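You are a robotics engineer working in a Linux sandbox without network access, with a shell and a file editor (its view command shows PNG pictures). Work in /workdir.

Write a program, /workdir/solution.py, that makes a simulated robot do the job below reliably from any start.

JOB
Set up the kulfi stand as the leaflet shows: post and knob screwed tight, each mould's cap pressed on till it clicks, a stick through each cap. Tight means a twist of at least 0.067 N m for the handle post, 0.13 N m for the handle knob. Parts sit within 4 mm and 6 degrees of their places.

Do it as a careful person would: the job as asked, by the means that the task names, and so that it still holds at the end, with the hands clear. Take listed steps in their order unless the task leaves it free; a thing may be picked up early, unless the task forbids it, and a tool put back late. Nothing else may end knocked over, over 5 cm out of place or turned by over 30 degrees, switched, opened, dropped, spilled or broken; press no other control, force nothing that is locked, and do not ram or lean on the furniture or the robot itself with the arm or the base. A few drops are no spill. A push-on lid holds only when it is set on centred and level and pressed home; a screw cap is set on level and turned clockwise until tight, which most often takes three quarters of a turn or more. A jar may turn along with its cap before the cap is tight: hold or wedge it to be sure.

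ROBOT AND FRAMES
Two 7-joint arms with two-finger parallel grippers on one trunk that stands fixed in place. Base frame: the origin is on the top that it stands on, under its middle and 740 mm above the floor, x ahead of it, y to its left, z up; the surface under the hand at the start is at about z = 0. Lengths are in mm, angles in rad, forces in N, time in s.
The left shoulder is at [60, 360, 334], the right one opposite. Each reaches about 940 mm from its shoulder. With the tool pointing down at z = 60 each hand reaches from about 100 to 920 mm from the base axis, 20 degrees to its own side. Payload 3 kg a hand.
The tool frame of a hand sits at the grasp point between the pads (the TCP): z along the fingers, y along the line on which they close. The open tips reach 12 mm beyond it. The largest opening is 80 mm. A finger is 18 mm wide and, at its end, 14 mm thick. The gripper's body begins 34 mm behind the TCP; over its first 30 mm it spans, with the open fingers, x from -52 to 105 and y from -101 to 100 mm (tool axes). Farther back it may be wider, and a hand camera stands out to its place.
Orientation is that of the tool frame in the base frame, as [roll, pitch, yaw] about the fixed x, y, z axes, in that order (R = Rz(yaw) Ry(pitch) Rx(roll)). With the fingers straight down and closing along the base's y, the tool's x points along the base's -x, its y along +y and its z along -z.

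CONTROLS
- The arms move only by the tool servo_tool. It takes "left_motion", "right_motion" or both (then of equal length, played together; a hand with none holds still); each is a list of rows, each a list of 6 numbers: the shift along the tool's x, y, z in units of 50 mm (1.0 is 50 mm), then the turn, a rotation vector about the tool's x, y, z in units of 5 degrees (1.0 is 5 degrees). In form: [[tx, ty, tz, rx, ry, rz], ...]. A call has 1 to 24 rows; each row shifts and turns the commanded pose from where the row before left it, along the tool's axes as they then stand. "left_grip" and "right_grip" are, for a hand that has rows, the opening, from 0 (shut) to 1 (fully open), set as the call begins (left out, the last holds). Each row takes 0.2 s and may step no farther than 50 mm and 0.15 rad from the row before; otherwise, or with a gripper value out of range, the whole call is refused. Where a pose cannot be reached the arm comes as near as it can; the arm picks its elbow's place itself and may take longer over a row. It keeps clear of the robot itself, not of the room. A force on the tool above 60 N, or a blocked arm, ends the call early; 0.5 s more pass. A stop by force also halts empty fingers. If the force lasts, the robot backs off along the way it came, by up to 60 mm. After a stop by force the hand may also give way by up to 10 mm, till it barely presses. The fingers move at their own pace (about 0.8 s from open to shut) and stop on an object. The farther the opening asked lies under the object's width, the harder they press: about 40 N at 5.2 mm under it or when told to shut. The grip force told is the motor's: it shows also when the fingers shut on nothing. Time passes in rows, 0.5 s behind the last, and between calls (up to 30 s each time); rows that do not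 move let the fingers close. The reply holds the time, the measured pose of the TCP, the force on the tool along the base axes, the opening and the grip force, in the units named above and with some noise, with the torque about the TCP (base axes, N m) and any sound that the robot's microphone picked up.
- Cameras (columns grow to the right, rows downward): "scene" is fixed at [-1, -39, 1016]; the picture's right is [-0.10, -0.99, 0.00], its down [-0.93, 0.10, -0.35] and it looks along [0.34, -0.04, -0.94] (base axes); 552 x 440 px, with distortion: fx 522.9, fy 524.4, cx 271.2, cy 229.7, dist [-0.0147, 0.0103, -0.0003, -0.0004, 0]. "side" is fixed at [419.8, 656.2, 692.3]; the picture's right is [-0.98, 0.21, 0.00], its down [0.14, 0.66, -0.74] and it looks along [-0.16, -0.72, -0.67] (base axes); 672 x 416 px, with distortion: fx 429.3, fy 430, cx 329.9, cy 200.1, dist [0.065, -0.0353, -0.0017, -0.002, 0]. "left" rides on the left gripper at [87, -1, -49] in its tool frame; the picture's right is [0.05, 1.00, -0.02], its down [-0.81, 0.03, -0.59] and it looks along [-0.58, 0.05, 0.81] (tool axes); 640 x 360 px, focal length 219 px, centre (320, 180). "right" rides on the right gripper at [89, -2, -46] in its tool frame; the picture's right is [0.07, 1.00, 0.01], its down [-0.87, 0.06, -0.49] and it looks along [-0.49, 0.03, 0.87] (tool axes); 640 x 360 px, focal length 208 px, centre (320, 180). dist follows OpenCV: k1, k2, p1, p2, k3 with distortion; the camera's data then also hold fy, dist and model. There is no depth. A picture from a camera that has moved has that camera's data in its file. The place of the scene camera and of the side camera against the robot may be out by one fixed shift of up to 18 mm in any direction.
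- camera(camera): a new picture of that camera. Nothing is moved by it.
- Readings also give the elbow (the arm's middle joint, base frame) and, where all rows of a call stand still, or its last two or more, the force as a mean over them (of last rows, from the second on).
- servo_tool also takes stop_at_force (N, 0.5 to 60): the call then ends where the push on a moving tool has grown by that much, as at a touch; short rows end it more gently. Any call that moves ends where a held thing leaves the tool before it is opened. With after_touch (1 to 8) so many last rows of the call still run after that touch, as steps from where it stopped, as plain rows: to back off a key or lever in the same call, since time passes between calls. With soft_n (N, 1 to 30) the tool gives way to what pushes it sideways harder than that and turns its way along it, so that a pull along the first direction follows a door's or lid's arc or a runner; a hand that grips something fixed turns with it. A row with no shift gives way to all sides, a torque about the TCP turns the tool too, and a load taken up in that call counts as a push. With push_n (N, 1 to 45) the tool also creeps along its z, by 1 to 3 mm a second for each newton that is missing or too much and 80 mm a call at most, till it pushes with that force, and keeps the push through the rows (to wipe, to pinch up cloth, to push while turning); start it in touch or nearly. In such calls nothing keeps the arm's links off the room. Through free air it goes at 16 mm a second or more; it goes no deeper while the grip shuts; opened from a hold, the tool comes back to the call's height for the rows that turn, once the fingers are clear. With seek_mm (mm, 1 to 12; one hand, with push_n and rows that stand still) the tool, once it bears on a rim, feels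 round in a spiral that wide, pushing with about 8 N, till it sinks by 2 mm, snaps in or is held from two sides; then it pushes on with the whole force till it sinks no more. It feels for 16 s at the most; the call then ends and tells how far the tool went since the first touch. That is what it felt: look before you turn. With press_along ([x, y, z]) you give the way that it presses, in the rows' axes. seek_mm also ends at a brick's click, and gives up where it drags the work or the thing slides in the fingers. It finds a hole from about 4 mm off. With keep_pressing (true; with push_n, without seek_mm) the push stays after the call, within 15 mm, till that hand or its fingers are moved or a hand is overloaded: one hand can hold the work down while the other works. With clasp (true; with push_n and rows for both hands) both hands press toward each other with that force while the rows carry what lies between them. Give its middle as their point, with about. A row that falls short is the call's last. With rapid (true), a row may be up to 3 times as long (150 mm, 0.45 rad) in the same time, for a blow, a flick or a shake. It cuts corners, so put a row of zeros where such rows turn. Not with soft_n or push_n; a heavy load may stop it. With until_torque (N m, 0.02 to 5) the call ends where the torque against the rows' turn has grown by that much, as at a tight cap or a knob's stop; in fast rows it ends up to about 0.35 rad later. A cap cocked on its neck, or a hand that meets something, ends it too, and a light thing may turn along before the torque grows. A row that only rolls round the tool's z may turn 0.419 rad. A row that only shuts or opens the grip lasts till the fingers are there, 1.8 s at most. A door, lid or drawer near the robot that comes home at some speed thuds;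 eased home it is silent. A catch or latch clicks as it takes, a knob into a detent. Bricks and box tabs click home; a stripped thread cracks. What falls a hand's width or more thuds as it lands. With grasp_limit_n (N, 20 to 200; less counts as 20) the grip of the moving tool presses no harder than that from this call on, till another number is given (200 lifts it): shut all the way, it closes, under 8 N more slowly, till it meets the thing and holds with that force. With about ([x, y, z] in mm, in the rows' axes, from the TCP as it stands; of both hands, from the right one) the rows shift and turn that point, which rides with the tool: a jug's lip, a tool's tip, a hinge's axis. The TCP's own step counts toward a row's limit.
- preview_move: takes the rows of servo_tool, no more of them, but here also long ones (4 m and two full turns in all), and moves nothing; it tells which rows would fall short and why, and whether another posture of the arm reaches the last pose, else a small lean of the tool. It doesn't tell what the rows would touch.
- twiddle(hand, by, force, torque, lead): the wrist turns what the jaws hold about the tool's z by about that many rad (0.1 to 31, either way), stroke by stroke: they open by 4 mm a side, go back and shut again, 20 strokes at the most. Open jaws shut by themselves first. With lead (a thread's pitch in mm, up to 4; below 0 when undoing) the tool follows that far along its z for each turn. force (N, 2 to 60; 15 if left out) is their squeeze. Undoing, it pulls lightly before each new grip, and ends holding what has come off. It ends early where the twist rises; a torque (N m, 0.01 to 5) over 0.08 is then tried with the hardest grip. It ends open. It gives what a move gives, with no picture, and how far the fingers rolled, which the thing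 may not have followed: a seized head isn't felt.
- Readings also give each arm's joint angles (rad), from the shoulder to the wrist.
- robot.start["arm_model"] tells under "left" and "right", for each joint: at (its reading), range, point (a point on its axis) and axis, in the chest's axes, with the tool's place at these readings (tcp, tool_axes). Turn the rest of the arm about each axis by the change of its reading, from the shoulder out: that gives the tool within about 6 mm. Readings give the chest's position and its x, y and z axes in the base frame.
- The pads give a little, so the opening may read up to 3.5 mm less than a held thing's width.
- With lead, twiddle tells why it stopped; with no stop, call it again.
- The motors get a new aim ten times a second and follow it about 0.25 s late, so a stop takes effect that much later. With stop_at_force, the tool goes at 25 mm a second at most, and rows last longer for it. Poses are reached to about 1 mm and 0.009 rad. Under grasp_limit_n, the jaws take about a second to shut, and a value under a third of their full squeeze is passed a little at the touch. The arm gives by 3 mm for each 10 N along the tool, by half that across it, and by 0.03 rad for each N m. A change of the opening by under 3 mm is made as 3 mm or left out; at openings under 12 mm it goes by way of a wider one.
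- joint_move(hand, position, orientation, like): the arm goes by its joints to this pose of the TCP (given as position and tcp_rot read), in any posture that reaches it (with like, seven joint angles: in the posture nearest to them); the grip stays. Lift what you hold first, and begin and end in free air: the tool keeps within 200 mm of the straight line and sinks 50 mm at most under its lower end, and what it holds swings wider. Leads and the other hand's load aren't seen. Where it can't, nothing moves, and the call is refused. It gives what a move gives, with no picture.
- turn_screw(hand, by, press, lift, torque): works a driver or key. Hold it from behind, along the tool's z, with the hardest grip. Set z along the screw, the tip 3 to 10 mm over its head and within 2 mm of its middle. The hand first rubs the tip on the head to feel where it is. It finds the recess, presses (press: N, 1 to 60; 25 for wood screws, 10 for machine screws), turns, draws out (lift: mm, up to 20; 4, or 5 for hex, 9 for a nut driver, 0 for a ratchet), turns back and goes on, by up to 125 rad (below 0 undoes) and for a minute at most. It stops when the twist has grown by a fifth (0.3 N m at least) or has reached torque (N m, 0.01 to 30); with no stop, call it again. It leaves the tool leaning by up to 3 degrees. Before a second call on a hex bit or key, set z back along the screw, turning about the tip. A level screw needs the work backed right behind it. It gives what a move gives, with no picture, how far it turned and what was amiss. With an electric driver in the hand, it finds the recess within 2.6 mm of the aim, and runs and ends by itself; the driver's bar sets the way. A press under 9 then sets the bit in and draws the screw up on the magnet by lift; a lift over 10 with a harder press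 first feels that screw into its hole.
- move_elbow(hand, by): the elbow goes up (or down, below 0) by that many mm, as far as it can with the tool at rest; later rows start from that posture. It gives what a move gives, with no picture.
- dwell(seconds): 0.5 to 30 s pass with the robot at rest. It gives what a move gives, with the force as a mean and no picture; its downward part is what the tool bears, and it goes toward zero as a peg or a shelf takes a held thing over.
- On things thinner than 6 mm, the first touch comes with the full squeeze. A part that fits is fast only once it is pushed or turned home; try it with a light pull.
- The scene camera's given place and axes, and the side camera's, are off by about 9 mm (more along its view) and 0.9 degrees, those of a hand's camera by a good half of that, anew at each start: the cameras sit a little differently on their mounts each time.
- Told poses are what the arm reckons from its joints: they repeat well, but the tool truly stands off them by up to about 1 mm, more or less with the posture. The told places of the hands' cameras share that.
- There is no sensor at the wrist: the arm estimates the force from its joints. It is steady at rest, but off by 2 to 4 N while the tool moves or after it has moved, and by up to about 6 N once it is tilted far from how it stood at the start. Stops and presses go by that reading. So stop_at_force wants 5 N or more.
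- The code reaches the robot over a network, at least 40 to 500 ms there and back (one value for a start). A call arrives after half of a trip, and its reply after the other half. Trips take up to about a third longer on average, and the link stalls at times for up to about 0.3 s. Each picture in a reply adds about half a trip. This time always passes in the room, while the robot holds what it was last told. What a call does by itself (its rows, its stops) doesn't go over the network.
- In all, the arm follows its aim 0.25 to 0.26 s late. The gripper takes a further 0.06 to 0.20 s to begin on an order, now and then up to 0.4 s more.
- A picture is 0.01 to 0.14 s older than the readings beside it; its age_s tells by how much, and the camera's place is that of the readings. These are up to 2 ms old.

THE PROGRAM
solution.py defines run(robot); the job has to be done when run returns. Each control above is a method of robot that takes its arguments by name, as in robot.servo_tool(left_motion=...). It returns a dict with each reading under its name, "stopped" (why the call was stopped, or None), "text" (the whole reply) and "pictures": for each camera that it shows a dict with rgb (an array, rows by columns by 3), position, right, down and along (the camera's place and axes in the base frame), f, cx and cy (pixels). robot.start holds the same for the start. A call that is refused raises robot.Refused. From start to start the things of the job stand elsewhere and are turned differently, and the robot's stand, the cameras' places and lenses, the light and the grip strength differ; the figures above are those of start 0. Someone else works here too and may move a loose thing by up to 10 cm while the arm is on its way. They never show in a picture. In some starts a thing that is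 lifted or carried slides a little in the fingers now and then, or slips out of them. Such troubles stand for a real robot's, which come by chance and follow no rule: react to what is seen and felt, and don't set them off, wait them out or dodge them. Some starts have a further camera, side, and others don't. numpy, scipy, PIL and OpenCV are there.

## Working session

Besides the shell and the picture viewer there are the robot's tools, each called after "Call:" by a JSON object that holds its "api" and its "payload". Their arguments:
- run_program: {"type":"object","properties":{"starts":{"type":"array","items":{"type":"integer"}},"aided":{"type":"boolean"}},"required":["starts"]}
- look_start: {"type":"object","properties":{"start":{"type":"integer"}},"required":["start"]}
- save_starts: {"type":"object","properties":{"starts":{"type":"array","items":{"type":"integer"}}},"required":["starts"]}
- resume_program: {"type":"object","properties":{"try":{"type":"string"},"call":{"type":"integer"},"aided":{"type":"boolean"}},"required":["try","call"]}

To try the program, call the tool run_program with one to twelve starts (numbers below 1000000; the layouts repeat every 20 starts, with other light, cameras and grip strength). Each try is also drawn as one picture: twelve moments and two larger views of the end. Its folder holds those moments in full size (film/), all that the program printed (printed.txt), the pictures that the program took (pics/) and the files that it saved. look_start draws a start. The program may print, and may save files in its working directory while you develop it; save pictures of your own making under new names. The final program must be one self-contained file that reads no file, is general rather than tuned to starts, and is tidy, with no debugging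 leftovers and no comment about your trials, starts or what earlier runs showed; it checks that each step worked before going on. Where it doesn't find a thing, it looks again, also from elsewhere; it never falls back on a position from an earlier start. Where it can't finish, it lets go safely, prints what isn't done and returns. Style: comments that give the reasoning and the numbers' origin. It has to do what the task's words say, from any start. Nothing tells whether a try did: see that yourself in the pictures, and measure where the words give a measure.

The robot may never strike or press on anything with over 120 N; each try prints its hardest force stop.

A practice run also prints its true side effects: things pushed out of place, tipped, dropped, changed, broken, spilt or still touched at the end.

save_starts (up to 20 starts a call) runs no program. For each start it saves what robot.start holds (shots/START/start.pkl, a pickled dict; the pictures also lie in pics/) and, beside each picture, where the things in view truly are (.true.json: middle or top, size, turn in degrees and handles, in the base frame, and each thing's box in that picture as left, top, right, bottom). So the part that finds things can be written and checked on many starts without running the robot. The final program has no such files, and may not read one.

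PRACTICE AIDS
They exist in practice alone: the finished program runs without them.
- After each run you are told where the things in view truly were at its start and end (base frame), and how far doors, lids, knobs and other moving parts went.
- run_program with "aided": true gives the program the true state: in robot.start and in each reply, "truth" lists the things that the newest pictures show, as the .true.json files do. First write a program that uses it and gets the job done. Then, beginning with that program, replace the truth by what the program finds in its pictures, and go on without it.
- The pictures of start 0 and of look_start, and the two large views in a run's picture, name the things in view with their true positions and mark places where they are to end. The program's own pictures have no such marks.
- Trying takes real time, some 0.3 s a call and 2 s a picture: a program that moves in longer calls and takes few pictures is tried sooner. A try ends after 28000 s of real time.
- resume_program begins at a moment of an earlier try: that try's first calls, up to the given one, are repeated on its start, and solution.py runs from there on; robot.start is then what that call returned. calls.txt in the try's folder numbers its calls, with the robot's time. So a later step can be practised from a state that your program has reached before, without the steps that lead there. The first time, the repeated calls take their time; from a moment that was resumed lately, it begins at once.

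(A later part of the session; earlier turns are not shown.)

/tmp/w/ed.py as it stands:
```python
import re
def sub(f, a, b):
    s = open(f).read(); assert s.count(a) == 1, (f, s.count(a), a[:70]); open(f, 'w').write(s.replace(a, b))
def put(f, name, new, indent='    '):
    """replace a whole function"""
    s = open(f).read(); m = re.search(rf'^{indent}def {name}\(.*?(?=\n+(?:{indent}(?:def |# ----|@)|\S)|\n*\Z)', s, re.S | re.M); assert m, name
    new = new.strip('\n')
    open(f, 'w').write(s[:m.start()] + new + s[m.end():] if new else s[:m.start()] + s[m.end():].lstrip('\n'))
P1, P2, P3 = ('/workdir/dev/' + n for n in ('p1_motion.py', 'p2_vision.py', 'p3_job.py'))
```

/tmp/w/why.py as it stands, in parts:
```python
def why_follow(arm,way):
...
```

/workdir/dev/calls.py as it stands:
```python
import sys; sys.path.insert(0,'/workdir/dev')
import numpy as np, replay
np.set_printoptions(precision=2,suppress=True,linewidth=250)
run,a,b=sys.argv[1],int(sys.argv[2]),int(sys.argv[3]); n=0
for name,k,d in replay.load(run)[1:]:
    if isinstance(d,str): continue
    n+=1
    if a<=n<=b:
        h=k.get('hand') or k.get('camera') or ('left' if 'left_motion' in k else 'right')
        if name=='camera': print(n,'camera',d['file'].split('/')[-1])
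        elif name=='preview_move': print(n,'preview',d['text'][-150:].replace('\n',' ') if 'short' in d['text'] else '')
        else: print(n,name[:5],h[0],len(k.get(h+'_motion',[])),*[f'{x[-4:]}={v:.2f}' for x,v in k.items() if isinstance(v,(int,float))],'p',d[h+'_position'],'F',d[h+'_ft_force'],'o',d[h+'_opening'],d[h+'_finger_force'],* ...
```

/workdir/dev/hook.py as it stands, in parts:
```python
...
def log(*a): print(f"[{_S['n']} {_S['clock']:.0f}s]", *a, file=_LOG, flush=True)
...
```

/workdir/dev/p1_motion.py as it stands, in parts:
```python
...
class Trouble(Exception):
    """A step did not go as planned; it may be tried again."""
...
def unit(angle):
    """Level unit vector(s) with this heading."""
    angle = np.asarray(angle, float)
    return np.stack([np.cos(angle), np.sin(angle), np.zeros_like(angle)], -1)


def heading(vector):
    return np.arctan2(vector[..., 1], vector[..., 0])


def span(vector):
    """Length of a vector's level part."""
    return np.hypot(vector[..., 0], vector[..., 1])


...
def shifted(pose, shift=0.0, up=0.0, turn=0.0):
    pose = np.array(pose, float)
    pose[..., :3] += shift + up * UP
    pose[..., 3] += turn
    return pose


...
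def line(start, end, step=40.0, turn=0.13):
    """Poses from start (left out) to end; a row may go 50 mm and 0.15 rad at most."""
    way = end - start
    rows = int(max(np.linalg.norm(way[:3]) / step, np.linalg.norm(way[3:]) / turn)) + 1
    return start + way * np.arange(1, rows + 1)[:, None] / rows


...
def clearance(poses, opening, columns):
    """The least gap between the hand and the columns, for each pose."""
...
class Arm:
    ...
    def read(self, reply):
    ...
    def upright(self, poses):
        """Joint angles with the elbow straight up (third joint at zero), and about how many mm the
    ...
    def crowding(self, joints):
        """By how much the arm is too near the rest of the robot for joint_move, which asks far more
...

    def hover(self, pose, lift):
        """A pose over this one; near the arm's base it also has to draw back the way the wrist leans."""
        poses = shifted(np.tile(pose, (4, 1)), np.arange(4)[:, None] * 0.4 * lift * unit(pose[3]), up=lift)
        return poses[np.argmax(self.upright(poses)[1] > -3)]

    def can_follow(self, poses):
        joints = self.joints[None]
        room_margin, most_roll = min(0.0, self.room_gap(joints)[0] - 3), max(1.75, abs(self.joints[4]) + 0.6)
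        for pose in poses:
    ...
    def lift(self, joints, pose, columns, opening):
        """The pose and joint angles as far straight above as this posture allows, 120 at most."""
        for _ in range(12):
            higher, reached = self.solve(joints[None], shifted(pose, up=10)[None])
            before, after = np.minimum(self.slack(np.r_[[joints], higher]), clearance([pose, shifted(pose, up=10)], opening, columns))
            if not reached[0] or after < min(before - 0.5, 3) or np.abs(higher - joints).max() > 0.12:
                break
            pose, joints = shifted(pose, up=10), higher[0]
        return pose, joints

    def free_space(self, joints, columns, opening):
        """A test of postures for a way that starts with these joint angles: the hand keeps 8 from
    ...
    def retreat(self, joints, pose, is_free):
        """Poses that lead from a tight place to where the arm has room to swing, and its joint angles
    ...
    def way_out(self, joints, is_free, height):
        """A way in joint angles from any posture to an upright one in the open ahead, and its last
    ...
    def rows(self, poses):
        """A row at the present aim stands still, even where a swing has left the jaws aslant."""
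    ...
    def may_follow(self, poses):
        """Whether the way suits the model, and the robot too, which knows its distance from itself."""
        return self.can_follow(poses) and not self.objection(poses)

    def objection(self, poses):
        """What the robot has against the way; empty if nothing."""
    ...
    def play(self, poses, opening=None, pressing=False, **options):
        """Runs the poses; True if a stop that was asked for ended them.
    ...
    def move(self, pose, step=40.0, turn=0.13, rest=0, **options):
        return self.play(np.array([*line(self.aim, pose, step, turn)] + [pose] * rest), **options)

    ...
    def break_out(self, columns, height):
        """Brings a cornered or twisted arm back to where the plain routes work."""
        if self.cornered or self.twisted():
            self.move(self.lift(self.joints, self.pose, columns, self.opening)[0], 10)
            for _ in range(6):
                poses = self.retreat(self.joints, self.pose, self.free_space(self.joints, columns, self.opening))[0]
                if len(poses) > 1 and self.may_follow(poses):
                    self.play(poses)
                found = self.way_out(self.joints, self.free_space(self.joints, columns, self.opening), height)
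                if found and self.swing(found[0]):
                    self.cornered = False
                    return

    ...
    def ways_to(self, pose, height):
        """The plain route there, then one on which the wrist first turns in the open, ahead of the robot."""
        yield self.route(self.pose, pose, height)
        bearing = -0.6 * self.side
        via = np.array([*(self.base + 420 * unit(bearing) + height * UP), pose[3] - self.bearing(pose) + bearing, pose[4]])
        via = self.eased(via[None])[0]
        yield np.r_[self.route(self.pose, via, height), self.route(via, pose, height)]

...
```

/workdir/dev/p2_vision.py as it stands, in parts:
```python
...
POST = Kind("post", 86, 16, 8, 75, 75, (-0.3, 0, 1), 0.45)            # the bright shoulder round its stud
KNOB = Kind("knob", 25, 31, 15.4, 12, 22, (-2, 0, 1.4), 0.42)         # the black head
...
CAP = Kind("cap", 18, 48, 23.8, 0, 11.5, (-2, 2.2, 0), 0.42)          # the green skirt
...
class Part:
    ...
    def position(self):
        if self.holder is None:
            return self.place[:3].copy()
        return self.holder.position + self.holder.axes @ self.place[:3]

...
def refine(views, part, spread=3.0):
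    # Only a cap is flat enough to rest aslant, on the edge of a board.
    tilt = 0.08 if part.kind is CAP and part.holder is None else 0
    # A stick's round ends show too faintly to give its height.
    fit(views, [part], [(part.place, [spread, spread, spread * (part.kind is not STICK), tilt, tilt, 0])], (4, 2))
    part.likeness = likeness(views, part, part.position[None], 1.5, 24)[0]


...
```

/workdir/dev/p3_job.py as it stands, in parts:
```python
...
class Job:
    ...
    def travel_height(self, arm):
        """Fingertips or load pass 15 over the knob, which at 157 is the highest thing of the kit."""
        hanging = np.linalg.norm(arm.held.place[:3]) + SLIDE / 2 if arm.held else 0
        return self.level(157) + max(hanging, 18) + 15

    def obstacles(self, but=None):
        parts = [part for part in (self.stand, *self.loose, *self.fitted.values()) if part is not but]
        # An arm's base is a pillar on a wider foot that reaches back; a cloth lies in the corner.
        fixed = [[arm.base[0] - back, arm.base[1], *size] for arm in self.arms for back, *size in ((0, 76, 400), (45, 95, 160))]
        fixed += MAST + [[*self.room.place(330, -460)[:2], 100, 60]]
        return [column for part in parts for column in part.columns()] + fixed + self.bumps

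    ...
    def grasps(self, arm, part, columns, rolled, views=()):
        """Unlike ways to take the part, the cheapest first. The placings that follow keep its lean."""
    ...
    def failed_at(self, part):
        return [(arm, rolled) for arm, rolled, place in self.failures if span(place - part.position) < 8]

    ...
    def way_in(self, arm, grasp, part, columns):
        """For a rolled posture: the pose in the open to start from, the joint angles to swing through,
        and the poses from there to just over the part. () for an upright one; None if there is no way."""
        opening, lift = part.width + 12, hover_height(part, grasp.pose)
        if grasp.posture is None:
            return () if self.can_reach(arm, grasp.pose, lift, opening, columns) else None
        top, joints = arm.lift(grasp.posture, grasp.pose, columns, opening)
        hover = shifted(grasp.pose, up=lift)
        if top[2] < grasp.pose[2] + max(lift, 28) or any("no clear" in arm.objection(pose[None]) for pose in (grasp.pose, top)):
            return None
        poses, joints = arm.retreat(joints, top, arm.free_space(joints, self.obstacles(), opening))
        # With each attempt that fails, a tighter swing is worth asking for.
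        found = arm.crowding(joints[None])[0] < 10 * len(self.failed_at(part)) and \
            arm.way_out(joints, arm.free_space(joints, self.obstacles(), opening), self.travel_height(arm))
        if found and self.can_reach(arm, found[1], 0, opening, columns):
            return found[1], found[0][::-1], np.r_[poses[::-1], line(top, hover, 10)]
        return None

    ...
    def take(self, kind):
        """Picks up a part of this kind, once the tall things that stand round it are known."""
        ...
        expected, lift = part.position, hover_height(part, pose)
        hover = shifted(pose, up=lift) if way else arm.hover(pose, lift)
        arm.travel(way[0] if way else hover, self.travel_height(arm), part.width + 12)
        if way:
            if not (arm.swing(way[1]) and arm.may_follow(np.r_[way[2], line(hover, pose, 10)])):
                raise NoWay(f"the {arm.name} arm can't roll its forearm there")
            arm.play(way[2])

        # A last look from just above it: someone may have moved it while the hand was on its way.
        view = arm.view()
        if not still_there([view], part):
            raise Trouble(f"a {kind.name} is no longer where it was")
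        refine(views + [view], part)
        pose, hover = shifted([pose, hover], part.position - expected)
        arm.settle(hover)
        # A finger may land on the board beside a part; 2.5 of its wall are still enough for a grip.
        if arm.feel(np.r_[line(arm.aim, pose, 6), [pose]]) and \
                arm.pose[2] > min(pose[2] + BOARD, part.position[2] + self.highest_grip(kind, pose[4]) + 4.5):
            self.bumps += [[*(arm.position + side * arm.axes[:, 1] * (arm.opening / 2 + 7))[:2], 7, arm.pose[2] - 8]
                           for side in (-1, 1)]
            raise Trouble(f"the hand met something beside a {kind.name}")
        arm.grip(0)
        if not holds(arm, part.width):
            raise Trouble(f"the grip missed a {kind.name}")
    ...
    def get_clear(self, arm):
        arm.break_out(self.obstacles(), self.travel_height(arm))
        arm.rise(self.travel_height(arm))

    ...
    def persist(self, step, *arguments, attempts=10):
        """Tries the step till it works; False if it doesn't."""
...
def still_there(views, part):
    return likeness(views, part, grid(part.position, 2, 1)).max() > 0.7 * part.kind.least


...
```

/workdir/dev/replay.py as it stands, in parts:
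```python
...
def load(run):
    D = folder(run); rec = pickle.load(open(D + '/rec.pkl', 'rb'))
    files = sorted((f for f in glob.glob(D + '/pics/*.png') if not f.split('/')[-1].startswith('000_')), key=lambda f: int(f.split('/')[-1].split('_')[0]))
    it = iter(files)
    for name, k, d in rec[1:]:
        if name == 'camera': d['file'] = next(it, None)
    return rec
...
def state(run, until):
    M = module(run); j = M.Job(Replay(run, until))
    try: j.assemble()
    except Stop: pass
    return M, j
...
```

```bash
cd /workdir; dev/tr 038 "TROUBLE|REFUSED|GOT|choose_grasp|swing|says no" 190 14
```

```text
== 038_start55 [553 1022s] END real 1067 cpu 379 pics 67
[117 201s] < swing [0.9 -0.44 0. 2.92 0. 0.66 -1.5] = True [0.9 -0.43 -0. 2.92 0. 0.66 -1.5]
[178 278s] < choose_grasp left True knob[-25.7 72.98 -12.19] (V,V,V) = [-25.7 72.98 8.28 -7.85 -0.45] ROLLED [1.01 -0.92 1.09 2.74 -2.19 -0.46 -3.24]
[189 322s] < swing [1.01 -0.92 1.09 2.74 -2.19 -0.46 -3.24] = True [1.03 -0.9 1.09 2.73 -2.24 -0.44 -3.19]
[192 328s] !! TROUBLE a knob is no longer where it was in take
[202 349s] < swing [0.45 -0.44 0. 2.92 0. 0.66 -1.5] = False [1.34 -0.83 0.81 2.23 -1.61 0.16 -2.49]
[210 360s] < swing [0.9 -0.44 0. 2.92 0. 0.66 -2.25] = True [0.91 -0.43 -0.01 2.92 -0.01 0.66 -2.24]
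[215 372s] robot says no right [-105.59 160.71 219.09 1.17 0.3] row 19,20,21,22,23,24 (row 19: the arm would meet the other arm; short by 31.0 mm and 0.052 rad; no clear posture reaches the 
[216 372s] robot says no right [-105.59 160.71 219.09 1.17 0.3] row 19,20,21,22,23,24 (row 19: the arm would meet the other arm; short by 16.0 mm and 0.035 rad; no clear posture reaches the 
[217 372s] robot says no right [-66.95 150.04 219.09 0.35 0.3] row 20,21,22,23,24 (row 20: the arm would meet the other arm; short by 20.0 mm and 0.017 rad; no clear posture reaches the last
[218 372s] robot says no right [-66.95 150.04 219.09 0.35 0.3] row 20,21,22,23,24 (row 20: the arm would meet the other arm; short by 4.0 mm and 0.0 rad; no clear posture reaches the last po
[219 372s] robot says no right [-4.98 113.73 219.09 0.25 0.3] row 23,24 (row 23: the arm would meet the robot's body; short by 15.0 mm and 0.017 rad; another posture of the arm reaches the l
[220 372s] robot says no right [-4.98 113.73 219.09 0.25 0.3] row 23,24 (row 23: the arm would meet the robot's body; short by 15.0 mm and 0.035 rad; another posture of the arm reaches the l
[221 372s] robot says no right [-39.4 127.74 219.09 1.07 0.3] row 23,24 (row 23: the arm would meet the other arm; short by 43.0 mm and 0.07 rad; no clear posture reaches the last pose from 
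[222 372s] robot says no right [-39.4 127.74 219.09 1.07 0.3] row 23,24 (row 23: the arm would meet the other arm; short by 44.0 mm and 0.087 rad; no clear posture reaches the last pose from
== 038_start71 [153 238s] END real 227 cpu 54 pics 38
[124 194s] < swing [1.01 0.11 0. 2.24 -0.31 1.21 -0.47] = True [1.11 0.12 -0.1 2.24 -0.3 1.21 -0.48]
[127 199s] !! TROUBLE the right hand can't get at a cap that way in choose_grasp
[141 215s] < choose_grasp right False cap[340.15 -97.3 2.97] (V,V,V) = [340.26 -97.67 19.69 1.71 0.45] 
[149 231s] GOT cap False [0.85 -0.09 0.04 2.54 -0.38 1.04 -0.58]
== 038_start86 [329 438s] END real 417 cpu 58 pics 43
[95 165s] robot says no left [188.03 349. 59.19 -0.74 1.] row 11 (row 11: the arm would meet the robot's body; short by 18.0 mm and 0.0 rad; no clear posture reaches the last pose from here;
[96 165s] robot says no left [188.03 349. 100.04 -0.74 1.] row 11 (row 11: the arm would meet the robot's body; short by 18.0 mm and 0.0 rad; no clear posture reaches the last pose from here
[114 165s] !! TROUBLE the left hand can't get at a post that way in choose_grasp
[125 192s] robot says no right [221.26 218.4 219.09 -0.18 0.3] row 4,5,6,7,8 (row 4: the arm would meet the other arm; short by 22.0 mm and 0.017 rad; no clear posture reaches the last pose 
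[130 201s] robot says no right [251.32 284.69 203.93 -0.24 0.55] row 2,3,4 (row 2: the arm would meet the other arm; short by 25.0 mm and 0.087 rad; another posture of the arm reaches the la
[135 210s] robot says no right [188.27 349.48 60.08 -0.7 0.9] row 8,9,10,11,12,13,14 (row 8: the arm would meet the robot's body; short by 28.0 mm and 0.0 rad; no clear posture reaches the l
[136 210s] robot says no right [188.27 349.48 100.93 -0.7 0.9] row 8,9,10 (row 8: the arm would meet the robot's body; short by 28.0 mm and 0.0 rad; no clear posture reaches the last pose fr
[154 210s] !! TROUBLE the right hand can't get at a post that way in choose_grasp
[176 247s] !! TROUBLE the left hand can't get at a post that way in choose_grasp
[187 272s] robot says no right [221.28 218.26 219.09 -0.18 0.3] row 4,5,6,7,8 (row 4: the arm would meet the other arm; short by 23.0 mm and 0.017 rad; no clear posture reaches the last pose
[192 281s] robot says no right [251.34 284.56 203.93 -0.24 0.55] row 2,3,4 (row 2: the arm would meet the other arm; short by 25.0 mm and 0.087 rad; another posture of the arm reaches the la
[217 290s] !! TROUBLE the right hand can't get at a post that way in choose_grasp
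[233 326s] robot says no left [188.03 349.01 59.55 -0.74 1.] row 11 (row 11: the arm would meet the robot's body; short by 17.0 mm and 0.0 rad; no clear posture reaches the last pose from he
[234 326s] robot says no left [188.03 349.01 100.4 -0.74 1.] row 11 (row 11: the arm would meet the robot's body; short by 17.0 mm and 0.0 rad; no clear posture reaches the last pose from he
```

```bash
cd /workdir; sed 's/  */ /g; s/\[ /[/g; s/ \]/]/g' runs/038_start86/log.txt | awk -F'[][ ]' '$2>234 && $2<318' | grep -v survey | cut -c1-190 | head -24
```

```text
[235 326s] robot says no left [188.03 349.01 59.55 -0.74 1.] row 21,22,23,24 (row 21: the arm would meet the robot's body; short by 17.0 mm and 0.0 rad; no clear posture reaches the last pos
[236 326s] robot says no left [188.03 349.01 100.4 -0.74 1.] row 24 (row 24: the arm would meet the robot's body; short by 17.0 mm and 0.0 rad; no clear posture reaches the last pose from he
[237 326s] robot says no left [188.03 349.01 59.55 -1.13 1.15] row 15 (row 15: the arm would meet the robot's body; short by 32.0 mm and 0.0 rad; no clear posture reaches the last pose from 
[238 326s] robot says no left [188.03 349.01 100.4 -1.13 1.15] row 15 (row 15: the arm would meet the robot's body; short by 32.0 mm and 0.0 rad; no clear posture reaches the last pose from 
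[239 326s] robot says no left [188.03 349.01 59.55 -1.13 1.15] row 21,22,23,24 (row 21: the arm would meet the robot's body; short by 32.0 mm and 0.0 rad; no clear posture reaches the last p
[240 326s] robot says no left [188.03 349.01 100.4 -1.13 1.15] row 24 (row 24: the arm would meet the robot's body; short by 32.0 mm and 0.0 rad; no clear posture reaches the last pose from 
[241 326s] robot says no left [188.03 349.01 59.55 0.7 1.] row 11 (row 11: the arm would meet the robot's body; short by 20.0 mm and 0.0 rad; no clear posture reaches the last pose from here
[242 326s] robot says no left [188.03 349.01 100.4 0.7 1.] row 11 (row 11: the arm would meet the robot's body; short by 20.0 mm and 0.0 rad; no clear posture reaches the last pose from here
[243 326s] robot says no left [188.03 349.01 59.55 0.7 1.] row 21,22,23,24 (row 21: the arm would meet the robot's body; short by 20.0 mm and 0.0 rad; no clear posture reaches the last pose 
[244 326s] robot says no left [188.03 349.01 100.4 0.7 1.] row 24 (row 24: the arm would meet the robot's body; short by 20.0 mm and 0.0 rad; no clear posture reaches the last pose from here
[245 326s] robot says no left [188.03 349.01 59.55 -0.61 1.15] row 11 (row 11: the arm would meet the robot's body; short by 9.0 mm and 0.0 rad; no clear posture reaches the last pose from h
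[246 326s] robot says no left [188.03 349.01 100.4 -0.61 1.15] row 11 (row 11: the arm would meet the robot's body; short by 9.0 mm and 0.0 rad; no clear posture reaches the last pose from h
[247 326s] robot says no left [188.03 349.01 59.55 -0.61 1.15] row 21,22,23,24 (row 21: the arm would meet the robot's body; short by 9.0 mm and 0.0 rad; no clear posture reaches the last po
[248 326s] robot says no left [188.03 349.01 100.4 -0.61 1.15] row 24 (row 24: the arm would meet the robot's body; short by 9.0 mm and 0.0 rad; no clear posture reaches the last pose from h
[249 326s] robot says no left [188.03 349.01 59.55 0.44 1.] row 10 (row 10: the arm would meet the robot's body; short by 4.0 mm and 0.0 rad; no clear posture reaches the last pose from here
[250 326s] robot says no left [188.03 349.01 100.4 0.44 1.] row 10 (row 10: the arm would meet the robot's body; short by 4.0 mm and 0.0 rad; no clear posture reaches the last pose from here
[251 326s] robot says no left [188.03 349.01 59.55 0.44 1.] row 21,22,23,24 (row 21: the arm would meet the robot's body; short by 4.0 mm and 0.0 rad; no clear posture reaches the last pose 
[252 326s] robot says no left [188.03 349.01 100.4 0.44 1.] row 24 (row 24: the arm would meet the robot's body; short by 4.0 mm and 0.0 rad; no clear posture reaches the last pose from here
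[254 326s] < choose_grasp left False post[188.03 349.01 -2.66] (V,V,V) = [188.03 349.01 59.55 -0.48 1.] 
[263 347s] < take post = open 14.3 w 15.1 held [-52.43 0. 33.34 0. 0. 0.]
[264 350s] GOT post False [0.14 -0.16 0.12 2.62 -0.17 1.66 -0.15]
[268 357s] < choose_part knob = (left,False,knob[92.33 466.4 -9.95])
[281 378s] < nearest knob [92.33 466.4 -9.95] = [91.75 465.86 -11.77 0. 0. 0.] 0.55 err[-0.3 -0.1 -2.]
[282 378s] robot says no left [91.75 465.86 8.02 1.23 0.9] row 13 (row 13: the arm would meet the robot's body; short by 6.0 mm and 0.0 rad; no clear posture reaches the last pose from here;
```

```bash
cd /workdir; sed 's/  */ /g; s/\[ /[/g; s/ \]/]/g' runs/038_start86/log.txt | awk -F'[][ ]' '$2>282' | grep -vE "survey|says no" | cut -c1-150 | head -8; N=$(grep -m1 "passed its limit" runs/038_start86/log.txt | awk -F'[][ ]' '{print $2}'); python3 dev/calls.py 038_start86 $((N-3)) $N | cut -c1-150; echo; sed 's/  */ /g; s/\[ /[/g; s/ \]/]/g' runs/038_start55/log.txt | grep -E "choose_grasp|TROUBLE|= False|< take|GOT|REFUS" | cut -c1-175 | head -24
```

```text
[295 378s] < choose_grasp left False knob[91.75 465.86 -11.77] (V,V,V) = [91.75 465.86 13.35 1.23 1.] 
[301 394s] stopped: stopped in row 5 (left hand): the force on the tool changed by as much as was asked; the commanded pose now li
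[302 395s] stopped: stopped in row 2 (left hand): the force on the tool changed by as much as was asked; the commanded pose now li
[304 397s] < take knob = open 27.2 w 29.2 held [-23.27 0. 14.79 0. 0. 0.]
[306 402s] GOT knob False [-0.93 -0.04 -0.33 2.6 -0.03 1.58 -0.]
[310 411s] stopped: stopped in row 5 (left hand): the force on the tool passed its limit at 72 N (the readings are from after the 
[310 411s] > recover
[313 417s] !! TROUBLE no knob was found that a hand can get at in choose_part
307 joint l 0 p [124.5, 572.8, 190.7] F [2.8, 1.9, -6.0] o 27.2 46.1  
308 preview 
309 servo l 24 p [137.2, 150.5, 190.5] F [0.1, 1.5, -0.7] o 27.2 47.4  
310 servo l 5 p [138.3, 151.0, 84.5] F [0.4, 2.2, 6.5] o 27.2 47.2 STOP 

[178 278s] < choose_grasp left True knob[-25.7 72.98 -12.19] (V,V,V) = [-25.7 72.98 8.28 -7.85 -0.45] ROLLED [1.01 -0.92 1.09 2.74 -2.19 -0.46 -3.24]
[192 328s] !! TROUBLE a knob is no longer where it was in take
[202 349s] < swing [0.45 -0.44 0. 2.92 0. 0.66 -1.5] = False [1.34 -0.83 0.81 2.23 -1.61 0.16 -2.49]
[244 400s] < choose_grasp right True knob[-25.7 72.98 -12.19] (V,V,V) = [-25.7 72.98 8.28 4.8 -0.55] ROLLED [-0.09 1.24 1.69 2.48 -1.23 1.39 -1.76]
[255 424s] !! TROUBLE the right arm can't roll its forearm there in take
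[279 457s] REFUSED joint_move it found no way there; nothing moved
[297 478s] < choose_grasp right True knob[-25.7 72.98 -12.19] (V,V,V) = [-25.7 72.98 8.28 4.8 -0.55] ROLLED [-0.01 1.24 1.73 2.33 -0.9 1.53 -1.81]
[312 535s] !! TROUBLE a knob is no longer where it was in take
[352 586s] !! TROUBLE the left hand can't get at a knob that way in choose_grasp
[380 704s] REFUSED joint_move it found no way there; nothing moved
[381 704s] REFUSED joint_move it found no way there; nothing moved
[382 704s] REFUSED joint_move it found no way there; nothing moved
[385 707s] REFUSED joint_move it found no way there; nothing moved
[387 707s] REFUSED joint_move it found no way there; nothing moved
[400 712s] < choose_grasp right True knob[-25.32 72.08 -10.74] (V,V,V) = [-25.32 72.08 9.73 4.8 -0.55] ROLLED [-0.15 1.18 1.73 2.53 -1.31 1.33 -1.65]
[414 769s] !! TROUBLE a knob is no longer where it was in take
[436 801s] REFUSED joint_move it found no way there; nothing moved
[437 801s] REFUSED joint_move it found no way there; nothing moved
[438 801s] REFUSED joint_move it found no way there; nothing moved
[441 805s] REFUSED joint_move it found no way there; nothing moved
[443 805s] REFUSED joint_move it found no way there; nothing moved
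[456 809s] < choose_grasp right True knob[-25.41 72.03 -10.83] (V,V,V) = [-25.41 72.03 9.65 4.8 -0.55] ROLLED [0.01 1.24 1.67 2.35 -0.97 1.5 -1.87]
[470 871s] !! TROUBLE a knob is no longer where it was in take
[492 903s] REFUSED joint_move it found no way there; nothing moved
```

```bash
cd /tmp/w; cat why.py; cat > e42.py <<'E'
import sys; sys.path.insert(0,'/workdir/dev')
import numpy as np, replay
np.set_printoptions(precision=2,suppress=True,linewidth=200)
M,j=replay.state('038_start86',94); exec(open('why.py').read())
arm=j.left; p=[p for p in j.loose if p.kind is M.POST][0]; cols=j.obstacles(p); print(arm.joints,arm.pose)
for g in j.grasps(arm,p,cols,False)[:12]:
    h=arm.hover(g.pose,41); print(round(g.cost,1),g.pose[3:],arm.upright(g.pose[None])[1].round(),[why_follow(arm,np.r_[r,M.line(h,g.pose,12)]) for r in arm.ways_to(h,j.travel_height(arm))][0])
E
python3 e42.py | cut -c1-200
```

```text
def why_follow(arm,way):
    q=arm.joints[None]; m=min(0,arm.room_gap(q)[0]-3)
    for k,p in enumerate(way):
        q,re=arm.solve(q,p[None])
        if not re[0] or arm.to_limit(q)[0]<0 or arm.room_gap(q)[0]<m:
            c,r=arm.balls(q); b=np.argmin(arm.room.gap(c)[0]-r)
            return f'fails {k}/{len(way)} {p.round(2)} q{q[0].round(2)} gap{arm.room_gap(q)[0]:.0f} ball{b}{c[0,b].round()}'
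    return 'follow ok'
[ 0.43 -0.5  -0.44  2.85 -0.17  1.31  0.17] [282.5  355.6  204.6   -0.02   0.55]
6.7 [-0.74  1.  ] [15.] follow ok
8.2 [-1.13  1.15] [26.] follow ok
19.1 [0.7 1. ] [11.] follow ok
34.4 [-0.61  1.15] [49.] follow ok
46.7 [0.44 1.  ] [20.] follow ok
```

```bash
cd /tmp/w; cat > e43.py <<'E'
from ed import *
put(P1,'hover','''
    def hover(self, pose, lift):
        """A pose over this one; near an arm's base it also has to draw back the way the wrist leans."""
        back = np.copysign(0.4 * lift, pose[4]) * unit(pose[3])
        poses = shifted(np.tile(pose, (4, 1)), np.arange(4)[:, None] * back, up=lift)
        slack = np.min([self.upright(poses)[1] + 3, *(span(poses[:, :3] - arm.base) - 155 for arm in (self, self.other))], 0)
        return poses[np.argmax(slack.clip(max=0))]
''')
sub(P3,'''        # A last look from just above it: someone may have moved it while the hand was on its way.
        view = arm.view()
        if not still_there([view], part):
            raise Trouble(f"a {kind.name} is no longer where it was")
        refine(views + [view], part)
''','''        # A last look from just above it: someone may have moved it while the hand was on its way.
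        # If a new survey has found it in the same place again, it only shows badly from here.
        view = arm.view()
        if still_there([view], part):
            refine(views + [view], part)
        elif len(self.failed_at(part)) < 2:
            raise Trouble(f"a {kind.name} is no longer where it was")
''')
E
python3 e43.py; cat > exp.py <<'E'


def run(robot):
    job = Job(robot)
    job.persist(job.get_bearings)
    y = job.stand.position[1]
    cp = job.choose_part

    def choose(kind):
        keep = job.loose
        if kind is CAP:
            job.loose = [p for p in keep if p.kind is not CAP or p.position[0] < 100]
        try:
            return cp(kind)
        finally:
            job.loose = keep
    job.choose_part = choose

    def fetch(kind):
        arm = job.take(kind)
        job.get_clear(arm)
        log('GOT', kind.name, arm.cornered, arm.joints)
    job.persist(fetch, POST if y > 140 else CAP if y > 50 else KNOB)
E
/workdir/dev/bexp
```

```text
(no output)
```

Call:
{"api": "run_program", "payload": {"starts": [71,86,55], "aided": true}}

```text
start 71: the program ran to its end; ended at 400 s after 279 calls; force stops 0; side effects: none; picture: runs/039_start71/film.png
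truly, at the start (base frame, mm): kulfi stand middle [297.0, 95.0, 29.0], turned -96.0 degrees; kulfi mould middle [364.0, 396.0, 46.0], turned -114.0 degrees; kulfi stick middle [445.0, -99.0, 68.0], turned 84.0 degrees; kulfi mould middle [332.0, 350.0, 46.0], turned 45.0 degrees; kulfi stick middle [440.0, -139.0, 68.0], turned 84.0 degrees; kulfi mould middle [420.0, 290.0, 46.0], turned 101.0 degrees; kulfi stick middle [436.0, -178.0, 68.0], turned 84.0 degrees; kulfi mould middle [427.0, 474.0, 46.0], turned -68.0 degrees; kulfi stick middle [432.0, -218.0, 68.0], turned 84.0 degrees; kulfi mould middle [445.0, 158.0, 38.0], turned -122.0 degrees; kulfi stick middle [428.0, -258.0, 68.0], turned 84.0 degrees; kulfi mould middle [452.0, 48.0, 38.0], turned 119.0 degrees; kulfi stick middle [424.0, -297.0, 68.0], turned 84.0 degrees; handle post middle [240.0, 310.0, 46.0], turned 119.0 degrees; handle knob middle [246.0, 348.0, 16.0], turned -125.0 degrees; kulfi mould cap middle [252.0, -94.0, 12.0], turned -134.0 degrees
truly, at the end (base frame, mm): kulfi stand middle [297.0, 95.0, 29.0], turned -96.0 degrees; kulfi mould middle [364.0, 396.0, 46.0], turned -114.0 degrees; kulfi stick middle [445.0, -99.0, 68.0], turned 84.0 degrees; kulfi mould middle [332.0, 350.0, 46.0], turned 45.0 degrees; kulfi stick middle [440.0, -139.0, 68.0], turned 84.0 degrees; kulfi mould middle [420.0, 290.0, 46.0], turned 101.0 degrees; kulfi stick middle [436.0, -178.0, 68.0], turned 84.0 degrees; kulfi mould middle [427.0, 474.0, 46.0], turned -68.0 degrees; kulfi stick middle [432.0, -218.0, 68.0], turned 84.0 degrees; kulfi mould middle [445.0, 158.0, 38.0], turned -122.0 degrees; kulfi stick middle [428.0, -258.0, 68.0], turned 84.0 degrees; kulfi mould middle [452.0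, 48.0, 38.0], turned 119.0 degrees; kulfi stick middle [424.0, -297.0, 68.0], turned 84.0 degrees; handle post middle [240.0, 310.0, 46.0], turned 119.0 degrees; handle knob middle [246.0, 348.0, 16.0], turned -125.0 degrees; kulfi mould cap middle [252.0, -94.0, 12.0], turned -134.0 degrees
Setback: the right hand can't get at a cap that way
Setback: the left hand can't get at a cap that way
Setback: the right hand can't get at a cap that way
Setback: the left hand can't get at a cap that way
Setback: the left hand can't get at a cap that way
Setback: the left hand can't get at a cap that way
Setback: the left hand can't get at a cap that way
Setback: the left hand can't get at a cap that way
Setback: the left hand can't get at a cap that way
Setback: the left hand can't get at a cap that way

start 86: the program ran to its end; ended at 252 s after 150 calls; force stops 0; side effects: kulfi post is still touched; picture: runs/039_start86/film.png
truly, at the start (base frame, mm): kulfi stand middle [285.0, 164.0, 22.0], turned -81.0 degrees; kulfi mould middle [244.0, 452.0, 38.0], turned 150.0 degrees; kulfi stick middle [434.0, 3.0, 59.0], turned 100.0 degrees; kulfi mould middle [409.0, 333.0, 38.0], turned -82.0 degrees; kulfi stick middle [441.0, -34.0, 59.0], turned 100.0 degrees; kulfi mould middle [407.0, 224.0, 30.0], turned 106.0 degrees; kulfi stick middle [447.0, -71.0, 59.0], turned 100.0 degrees; kulfi mould middle [341.0, 521.0, 38.0], turned -139.0 degrees; kulfi stick middle [454.0, -108.0, 59.0], turned 100.0 degrees; kulfi mould middle [319.0, 412.0, 38.0], turned -114.0 degrees; kulfi stick middle [460.0, -145.0, 59.0], turned 100.0 degrees; kulfi mould middle [351.0, 322.0, 38.0], turned 152.0 degrees; kulfi stick middle [467.0, -182.0,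 59.0], turned 100.0 degrees; handle post middle [188.0, 349.0, 38.0], turned 111.0 degrees; handle knob middle [92.0, 466.0, 2.0], turned -72.0 degrees; kulfi mould cap middle [123.0, -88.0, -1.0], turned -139.0 degrees
truly, at the end (base frame, mm): kulfi stand middle [285.0, 164.0, 22.0], turned -81.0 degrees; kulfi mould middle [244.0, 452.0, 38.0], turned 150.0 degrees; kulfi stick middle [434.0, 3.0, 59.0], turned 100.0 degrees; kulfi mould middle [409.0, 333.0, 38.0], turned -82.0 degrees; kulfi stick middle [441.0, -34.0, 59.0], turned 100.0 degrees; kulfi mould middle [407.0, 224.0, 30.0], turned 106.0 degrees; kulfi stick middle [447.0, -71.0, 59.0], turned 100.0 degrees; kulfi mould middle [341.0, 521.0, 38.0], turned -139.0 degrees; kulfi stick middle [454.0, -108.0, 59.0], turned 100.0 degrees; kulfi mould middle [319.0, 412.0, 38.0], turned -114.0 degrees; kulfi stick middle [460.0, -145.0, 59.0], turned 100.0 degrees; kulfi mould middle [351.0, 322.0, 38.0], turned 152.0 degrees; kulfi stick middle [467.0, -182.0, 59.0], turned 100.0 degrees; handle post middle [458.0, -180.0, 233.0], turned -13.0 degrees; handle knob middle [92.0, 466.0, 2.0], turned -72.0 degrees; kulfi mould cap middle [123.0, -88.0, -1.0], turned -139.0 degrees
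Setback: the left hand can't get at a post that way

start 55: the program ran to its end; ended at 388 s after 276 calls; force stops 0; side effects: kulfi knob is still touched; picture: runs/039_start55/film.png
truly, at the start (base frame, mm): kulfi stand middle [275.0, -72.0, 23.0], turned -59.0 degrees; kulfi mould middle [168.0, 262.0, 40.0], turned -54.0 degrees; kulfi stick middle [479.0, -145.0, 62.0], turned 121.0 degrees; kulfi mould middle [170.0, 168.0, 40.0], turned 41.0 degrees; kulfi stick middle [499.0, -179.0, 62.0], turned 121.0 degrees; kulfi mould middle [250.0, 91.0, 40.0], turned -147.0 degrees; kulfi stick middle [519.0, -212.0, 62.0], turned 121.0 degrees; kulfi mould middle [382.0, 60.0, 32.0], turned -3.0 degrees; kulfi stick middle [539.0, -246.0, 62.0], turned 121.0 degrees; kulfi mould middle [257.0, 223.0, 40.0], turned 45.0 degrees; kulfi stick middle [564.0, -290.0, 62.0], turned -149.0 degrees; kulfi mould middle [304.0, 149.0, 40.0], turned 158.0 degrees; kulfi stick middle [579.0, -313.0, 62.0], turned 121.0 degrees; handle post middle [119.0, 84.0, 40.0], turned -138.0 degrees; handle knob middle [-26.0, 73.0, 3.0], turned 36.0 degrees; kulfi mould cap middle [226.0, -364.0, -1.0], turned 145.0 degrees
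truly, at the end (base frame, mm): kulfi stand middle [275.0, -72.0, 23.0], turned -59.0 degrees; kulfi mould middle [168.0, 262.0, 40.0], turned -54.0 degrees; kulfi stick middle [479.0, -145.0, 62.0], turned 121.0 degrees; kulfi mould middle [170.0, 168.0, 40.0], turned 41.0 degrees; kulfi stick middle [499.0, -179.0, 62.0], turned 121.0 degrees; kulfi mould middle [250.0, 91.0, 40.0], turned -147.0 degrees; kulfi stick middle [519.0, -212.0, 62.0], turned 121.0 degrees; kulfi mould middle [382.0, 60.0, 32.0], turned -3.0 degrees; kulfi stick middle [539.0, -246.0, 62.0], turned 121.0 degrees; kulfi mould middle [257.0, 223.0, 40.0], turned 45.0 degrees; kulfi stick middle [564.0, -290.0, 62.0], turned -149.0 degrees; kulfi mould middle [304.0, 149.0, 40.0], turned 158.0 degrees; kulfi stick middle [579.0, -313.0, 62.0], turned 121.0 degrees; handle post middle [119.0, 84.0, 40.0], turned -138.0 degrees; handle knob middle [468.0, -165.0, 203.0], turned -88.0 degrees; kulfi mould cap middle [226.0, -364.0, -1.0], turned 145.0 degrees
Setback: the left arm can't roll its forearm there
Setback: the right arm fell short
```

```bash
cd /workdir; dev/tr 039 "TROUBLE|GOT|choose_grasp|swing" 170 10
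```

```text
== 039_start55 [274 388s] END real 351 cpu 87 pics 48
[163 230s] < choose_grasp left True knob[-25.96 73.07 -11.16] (V,V,V) = [-25.96 73.07 13.96 -4.19 1.] ROLLED [2.74 -0.09 -0.31 2.68 -1.33 0.98 -0.67]
[176 261s] < swing [2.74 -0.09 -0.31 2.68 -1.33 0.98 -0.67] = True [2.65 -0.08 -0.21 2.68 -1.33 0.97 -0.67]
[176 261s] !! TROUBLE the left arm can't roll its forearm there in take
[191 290s] < swing [1.04 -0.19 0. 2.64 -0.31 1.13 -0.42] = True [1.06 -0.19 -0.02 2.64 -0.31 1.13 -0.41]
[210 308s] !! TROUBLE the right arm fell short in survey/look_round/look/reach_any/travel/_checked_play/play
[240 326s] < choose_grasp right True knob[-25.96 73.07 -11.16] (V,V,V) = [-25.96 73.07 9.27 4.8 -0.55] ROLLED [-0.08 1.25 1.67 2.36 -1.07 1.53 -2.08]
[251 348s] < swing [-0.08 1.25 1.67 2.36 -1.07 1.53 -2.08] = True [-0.08 1.21 1.67 2.36 -1.04 1.5 -2.09]
[262 361s] < swing [0.6 -0.03 0. 2.45 -0.62 0.94 -0.92] = False [0.52 1.3 1.33 2.08 -1.02 1.61 -2.33]
[263 361s] < swing [0.56 0.11 0. 2.24 -0.31 1.22 -0.47] = False [0.52 1.3 1.33 2.08 -1.02 1.61 -2.33]
[274 388s] < swing [0.45 -0.1 0. 2.54 0. 0.7 -2.25] = True [0.43 -0.1 0.02 2.54 0.01 0.7 -2.25]
== 039_start71 [279 398s] END real 329 cpu 77 pics 62
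[124 188s] < swing [1.01 0.11 0. 2.24 -0.31 1.21 -0.47] = True [1.09 0.11 -0.08 2.24 -0.3 1.21 -0.47]
[127 193s] !! TROUBLE the right hand can't get at a cap that way in choose_grasp
[152 225s] !! TROUBLE the left hand can't get at a cap that way in choose_grasp
[160 248s] < swing [0. -0.15 0. 2.56 -0. 1.24 0.] = True [0.03 -0.15 -0.03 2.56 -0.01 1.23 0.01]
[163 256s] < swing [0. -0.15 0. 2.56 -0. 1.24 0.] = True [0.02 -0.15 -0.02 2.56 -0.01 1.24 0.01]
[184 302s] !! TROUBLE the right hand can't get at a cap that way in choose_grasp
[201 325s] !! TROUBLE the left hand can't get at a cap that way in choose_grasp
== 039_start86 [149 252s] END real 200 cpu 38 pics 30
[104 163s] !! TROUBLE the left hand can't get at a post that way in choose_grasp
[126 205s] < choose_grasp right False post[188.35 349.66 -2.56] (V,V,V) = [188.35 349.66 59.81 3.22 -0.55] 
[141 240s] < swing [1.02 0.05 0. 2.21 -0.3 1.3 -0.49] = False [0.73 1.28 1.2 0.93 -0.78 1.58 -1.6]
[149 252s] < swing [0.57 0.05 0. 2.21 -0.3 1.3 -0.49] = True [0.44 0.05 0.13 2.21 -0.3 1.3 -0.49]
[149 252s] GOT post False [0.44 0.05 0.13 2.21 -0.3 1.3 -0.49]
```

```bash
cd /tmp/w; grep -E "choose_part|nearest" /workdir/runs/039_start71/log.txt | sed 's/  */ /g' | cut -c1-130 | head -8; cat > e44.py <<'E'
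import sys,re; sys.path.insert(0,'/workdir/dev')
import numpy as np, replay
np.set_printoptions(precision=2,suppress=True,linewidth=200)
n=[int(l[1:].split()[0]) for l in open('/workdir/runs/039_start71/log.txt') if '< nearest' in l][1]
M,j=replay.state('039_start71',n)
p=[p for p in j.loose if p.kind is M.CAP and p.position[0]<100][0]; cols=j.obstacles(p)
for arm in j.arms:
  for ro in (False,True):
    for g in j.grasps(arm,p,cols,ro)[:6]:
        top=arm.lift(g.posture,g.pose,cols,p.width+12)[0] if ro else g.pose
        print(arm.name,ro,round(g.cost,1),g.pose[2:],M.clearance([g.pose],p.width+12,cols),g.posture,top[2]-g.pose[2])
E
python3 e44.py | cut -c1-200; python3 /workdir/dev/calls.py 039_start71 146 152 | cut -c1-170
```

```text
[116 175s] < choose_part cap = (right,False,cap[ 26.23 -238.07 -4.42])
[127 193s] < nearest cap [ 26.23 -238.07 -4.42] = [ 26.29 -238.09 -4.37 -0.01 -0.03 0. ] 0.84 
[129 197s] < choose_part cap = (left,True,cap[ 26.29 -238.09 -4.37])
[147 225s] < nearest cap [ 26.29 -238.09 -4.37] = [ 25.33 -239.71 -3.68 -0.02 -0. 0. ] 0.89 
[153 230s] < choose_part cap = (right,True,cap[ 25.33 -239.71 -3.68])
[181 290s] < nearest cap [ 25.33 -239.71 -3.68] = [ 25.05 -240.03 -6.4 -0.03 0.01 0. ] 0.87 
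[186 306s] < choose_part cap = (left,True,cap[ 25.05 -240.03 -6.4 ])
[200 325s] < nearest cap [ 25.05 -240.03 -6.4 ] = [ 25.52 -239.58 -3.82 0.02 -0.01 0. ] 0.88 
146 servo l 6 grip=1.00 p [181.1, -202.7, 203.8] F [0.6, 0.9, 0.2] o 80.0 0.1  
147 camera 174_left.png
148 preview .0 mm and 1.379 rad; no clear posture reaches the last pose from here; it does with the tool turned by [-0.035, -0.227, 0.14] rad about the base axes)
149 preview ould fall short: row 1 (row 1: the arm would meet the robot's body; short by 102.0 mm and 0.454 rad; another posture of the arm reaches the last pose)
150 preview would fall short: row 1 (row 1: the arm would meet the robot's body; short by 67.0 mm and 0.419 rad; no clear posture reaches the last pose from here)
151 preview ould fall short: row 1 (row 1: the arm would meet the robot's body; short by 102.0 mm and 0.454 rad; another posture of the arm reaches the last pose)
152 preview would fall short: row 1 (row 1: the arm would meet the robot's body; short by 67.0 mm and 0.419 rad; no clear posture reaches the last pose from here)Traceback (most recent call last):
  File "/tmp/w/e44.py", line 5, in <module>
    M,j=replay.state('039_start71',n)
        ~~~~~~~~~~~~^^^^^^^^^^^^^^^^^
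  File "/workdir/dev/replay.py", line 30, in state
    try: j.assemble()
         ~~~~~~~~~~^^
  File "old", line 1594, in assemble
  File "old", line 1594, in <genexpr>
  File "old", line 1584, in persist
  File "old", line 1459, in add
  File "old", line 1431, in place
  File "old", line 1273, in take
  File "old", line 1074, in search
  File "old", line 1055, in survey
  File "old", line 971, in look_round
  File "old", line 964, in look
  File "old", line 932, in view
  File "old", line 546, in view
  File "/workdir/dev/replay.py", line 21, in call
    s.i += 1; nm, kk, d = s.rec[s.i]; assert nm == name, (s.i, nm, name)
                                             ^^^^^^^^^^
AssertionError: (77, 'joint_move', 'camera')
```

```bash
cd /tmp/w; cat > e45.py <<'E'
from ed import *
sub(P1,'''this posture allows, 120 at most."""
        for _ in range(12):''','''this posture allows, 40 at most."""
        for _ in range(4):''')
sub(P1,'''            self.move(self.lift(self.joints, self.pose, columns, self.opening)[0], 10)
''','''            poses = line(self.pose, self.lift(self.joints, self.pose, columns, self.opening)[0], 10)
            if self.may_follow(poses):
                self.play(poses)
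''')
sub(P3,'''        if top[2] < grasp.pose[2] + max(lift, 28) or any("no clear" in arm.objection(pose[None]) for pose in (grasp.pose, top)):
            return None
        poses, joints = arm.retreat(joints, top, arm.free_space(joints, self.obstacles(), opening))
        # With each attempt that fails, a tighter swing is worth asking for.
        found = arm.crowding(joints[None])[0] < 10 * len(self.failed_at(part)) and \\
            arm.way_out(joints, arm.free_space(joints, self.obstacles(), opening), self.travel_height(arm))
''','''        if top[2] < grasp.pose[2] + np.clip(lift, 28, 39) or "no clear posture" in arm.objection(grasp.pose[None]):
            return None
        poses, joints = arm.retreat(joints, top, arm.free_space(joints, self.obstacles(), opening))
        # With each attempt that fails, a tighter swing is worth asking for.
        if arm.crowding(joints[None])[0] > 10 * len(self.failed_at(part)) or \\
                any("no clear posture" in arm.objection(pose[None]) for pose in poses[:10:3]):
            return None
        found = arm.way_out(joints, arm.free_space(joints, self.obstacles(), opening), self.travel_height(arm))
''')
E
python3 e45.py; /workdir/dev/bexp
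```

```text
(no output)
```

Call:
{"api": "run_program", "payload": {"starts": [71], "aided": true}}

```text
start 71: the program ran to its end; ended at 451 s after 292 calls; force stops 0; side effects: none; picture: runs/040_start71/film.png
truly, at the start (base frame, mm): kulfi stand middle [297.0, 95.0, 29.0], turned -96.0 degrees; kulfi mould middle [364.0, 396.0, 46.0], turned -114.0 degrees; kulfi stick middle [445.0, -99.0, 68.0], turned 84.0 degrees; kulfi mould middle [332.0, 350.0, 46.0], turned 45.0 degrees; kulfi stick middle [440.0, -139.0, 68.0], turned 84.0 degrees; kulfi mould middle [420.0, 290.0, 46.0], turned 101.0 degrees; kulfi stick middle [436.0, -178.0, 68.0], turned 84.0 degrees; kulfi mould middle [427.0, 474.0, 46.0], turned -68.0 degrees; kulfi stick middle [432.0, -218.0, 68.0], turned 84.0 degrees; kulfi mould middle [445.0, 158.0, 38.0], turned -122.0 degrees; kulfi stick middle [428.0, -258.0, 68.0], turned 84.0 degrees; kulfi mould middle [452.0, 48.0, 38.0], turned 119.0 degrees; kulfi stick middle [424.0, -297.0, 68.0], turned 84.0 degrees; handle post middle [240.0, 310.0, 46.0], turned 119.0 degrees; handle knob middle [246.0, 348.0, 16.0], turned -125.0 degrees; kulfi mould cap middle [252.0, -94.0, 12.0], turned -134.0 degrees
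truly, at the end (base frame, mm): kulfi stand middle [297.0, 95.0, 29.0], turned -96.0 degrees; kulfi mould middle [364.0, 396.0, 46.0], turned -114.0 degrees; kulfi stick middle [445.0, -99.0, 68.0], turned 84.0 degrees; kulfi mould middle [332.0, 350.0, 46.0], turned 45.0 degrees; kulfi stick middle [440.0, -139.0, 68.0], turned 84.0 degrees; kulfi mould middle [420.0, 290.0, 46.0], turned 101.0 degrees; kulfi stick middle [436.0, -178.0, 68.0], turned 84.0 degrees; kulfi mould middle [427.0, 474.0, 46.0], turned -68.0 degrees; kulfi stick middle [432.0, -218.0, 68.0], turned 84.0 degrees; kulfi mould middle [445.0, 158.0, 38.0], turned -122.0 degrees; kulfi stick middle [428.0, -258.0, 68.0], turned 84.0 degrees; kulfi mould middle [452.0, 48.0, 38.0], turned 119.0 degrees; kulfi stick middle [424.0, -297.0, 68.0], turned 84.0 degrees; handle post middle [240.0, 310.0, 46.0], turned 119.0 degrees; handle knob middle [246.0, 348.0, 16.0], turned -125.0 degrees; kulfi mould cap middle [252.0, -94.0, 12.0], turned -134.0 degrees
Setback: the right hand can't get at a cap that way
Setback: the left hand can't get at a cap that way
Setback: the right hand can't get at a cap that way
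Setback: the right hand can't get at a cap that way
Setback: the left hand can't get at a cap that way
Setback: the left hand can't get at a cap that way
Setback: the right hand can't get at a cap that way
Setback: the left hand can't get at a cap that way
Setback: the left hand can't get at a cap that way
Setback: the left hand can't get at a cap that way
```

```bash
cd /workdir; dev/tr 040 "TROUBLE|GOT|choose_grasp|swing" 170 10
```

```text
== 040_start71 [292 449s] END real 365 cpu 92 pics 60
[126 189s] < swing [1.01 0.11 0. 2.24 -0.31 1.21 -0.47] = True [1. 0.12 0.01 2.24 -0.31 1.22 -0.47]
[129 194s] !! TROUBLE the right hand can't get at a cap that way in choose_grasp
[151 222s] !! TROUBLE the left hand can't get at a cap that way in choose_grasp
[166 257s] < swing [1.01 0.11 0. 2.24 -0.31 1.21 -0.47] = True [1.01 0.12 0. 2.24 -0.31 1.22 -0.46]
[169 262s] !! TROUBLE the right hand can't get at a cap that way in choose_grasp
[200 312s] !! TROUBLE the left hand can't get at a cap that way in choose_grasp
[224 349s] < swing [0. -0.15 0. 2.56 -0. 1.24 0.] = True [0.01 -0.15 -0.01 2.56 0. 1.24 0.]
[227 354s] < swing [0. -0.15 0. 2.56 -0. 1.24 0.] = True [0.01 -0.15 -0.01 2.56 -0. 1.24 0.01]
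```

```bash
cd /tmp/w; cat > j3.py <<'E'
import sys,glob,pickle,types,re; sys.path.insert(0,'/workdir/dev')
import numpy as np, lib as M
from scipy.spatial.transform import Rotation as R
np.set_printoptions(precision=2,suppress=True,linewidth=200)
rec=pickle.load(open('/workdir/runs/'+sys.argv[1]+'/rec.pkl','rb')); j=M.Job(types.SimpleNamespace(start=rec[0][2]))
for name,k,d in rec[1:]:
    if isinstance(d,str): continue
    if name=='preview_move':
        a=j.left if 'left_motion' in k else j.right; p,A=a.position,a.axes; rows=np.array(k[a.name+'_motion'])
        if len(rows)==1:
            p=p+A@rows[0,:3]*50; A=A@R.from_rotvec(np.radians(rows[0,3:]*5)).as_matrix()
            print(a.name[0],*p.round().astype(int),*np.round([M.heading(A[:,1])-np.pi/2,np.arctan2(A[2,0],-A[2,2])],2),'NO' if 'no clear' in d['text'] else 'ok',end=' | ')
    if 'left_opening' in d:
        for a in j.arms: a.read(d)
E
python3 j3.py 040_start71 | cut -c1-1200
```

```text
l 26 -239 13 -1.75 -0.55 NO | l 26 -239 14 1.22 0.9 ok | l 26 -239 54 1.22 0.9 NO | l 26 -239 14 1.22 0.9 ok | l 26 -239 54 1.22 0.9 NO | l 25 -239 13 -1.75 -0.55 NO | l 25 -239 13 -1.75 -0.55 NO | l 25 -239 14 1.22 0.9 ok | l 25 -239 54 1.22 0.9 NO | l 25 -239 14 1.22 0.9 ok | l 25 -239 54 1.22 0.9 NO | l 25 -240 13 -1.75 -0.55 ok | l 25 -240 53 -1.75 -0.55 NO | l 25 -240 13 -1.75 -0.55 NO | l 25 -240 13 -1.75 -0.55 NO | 
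```

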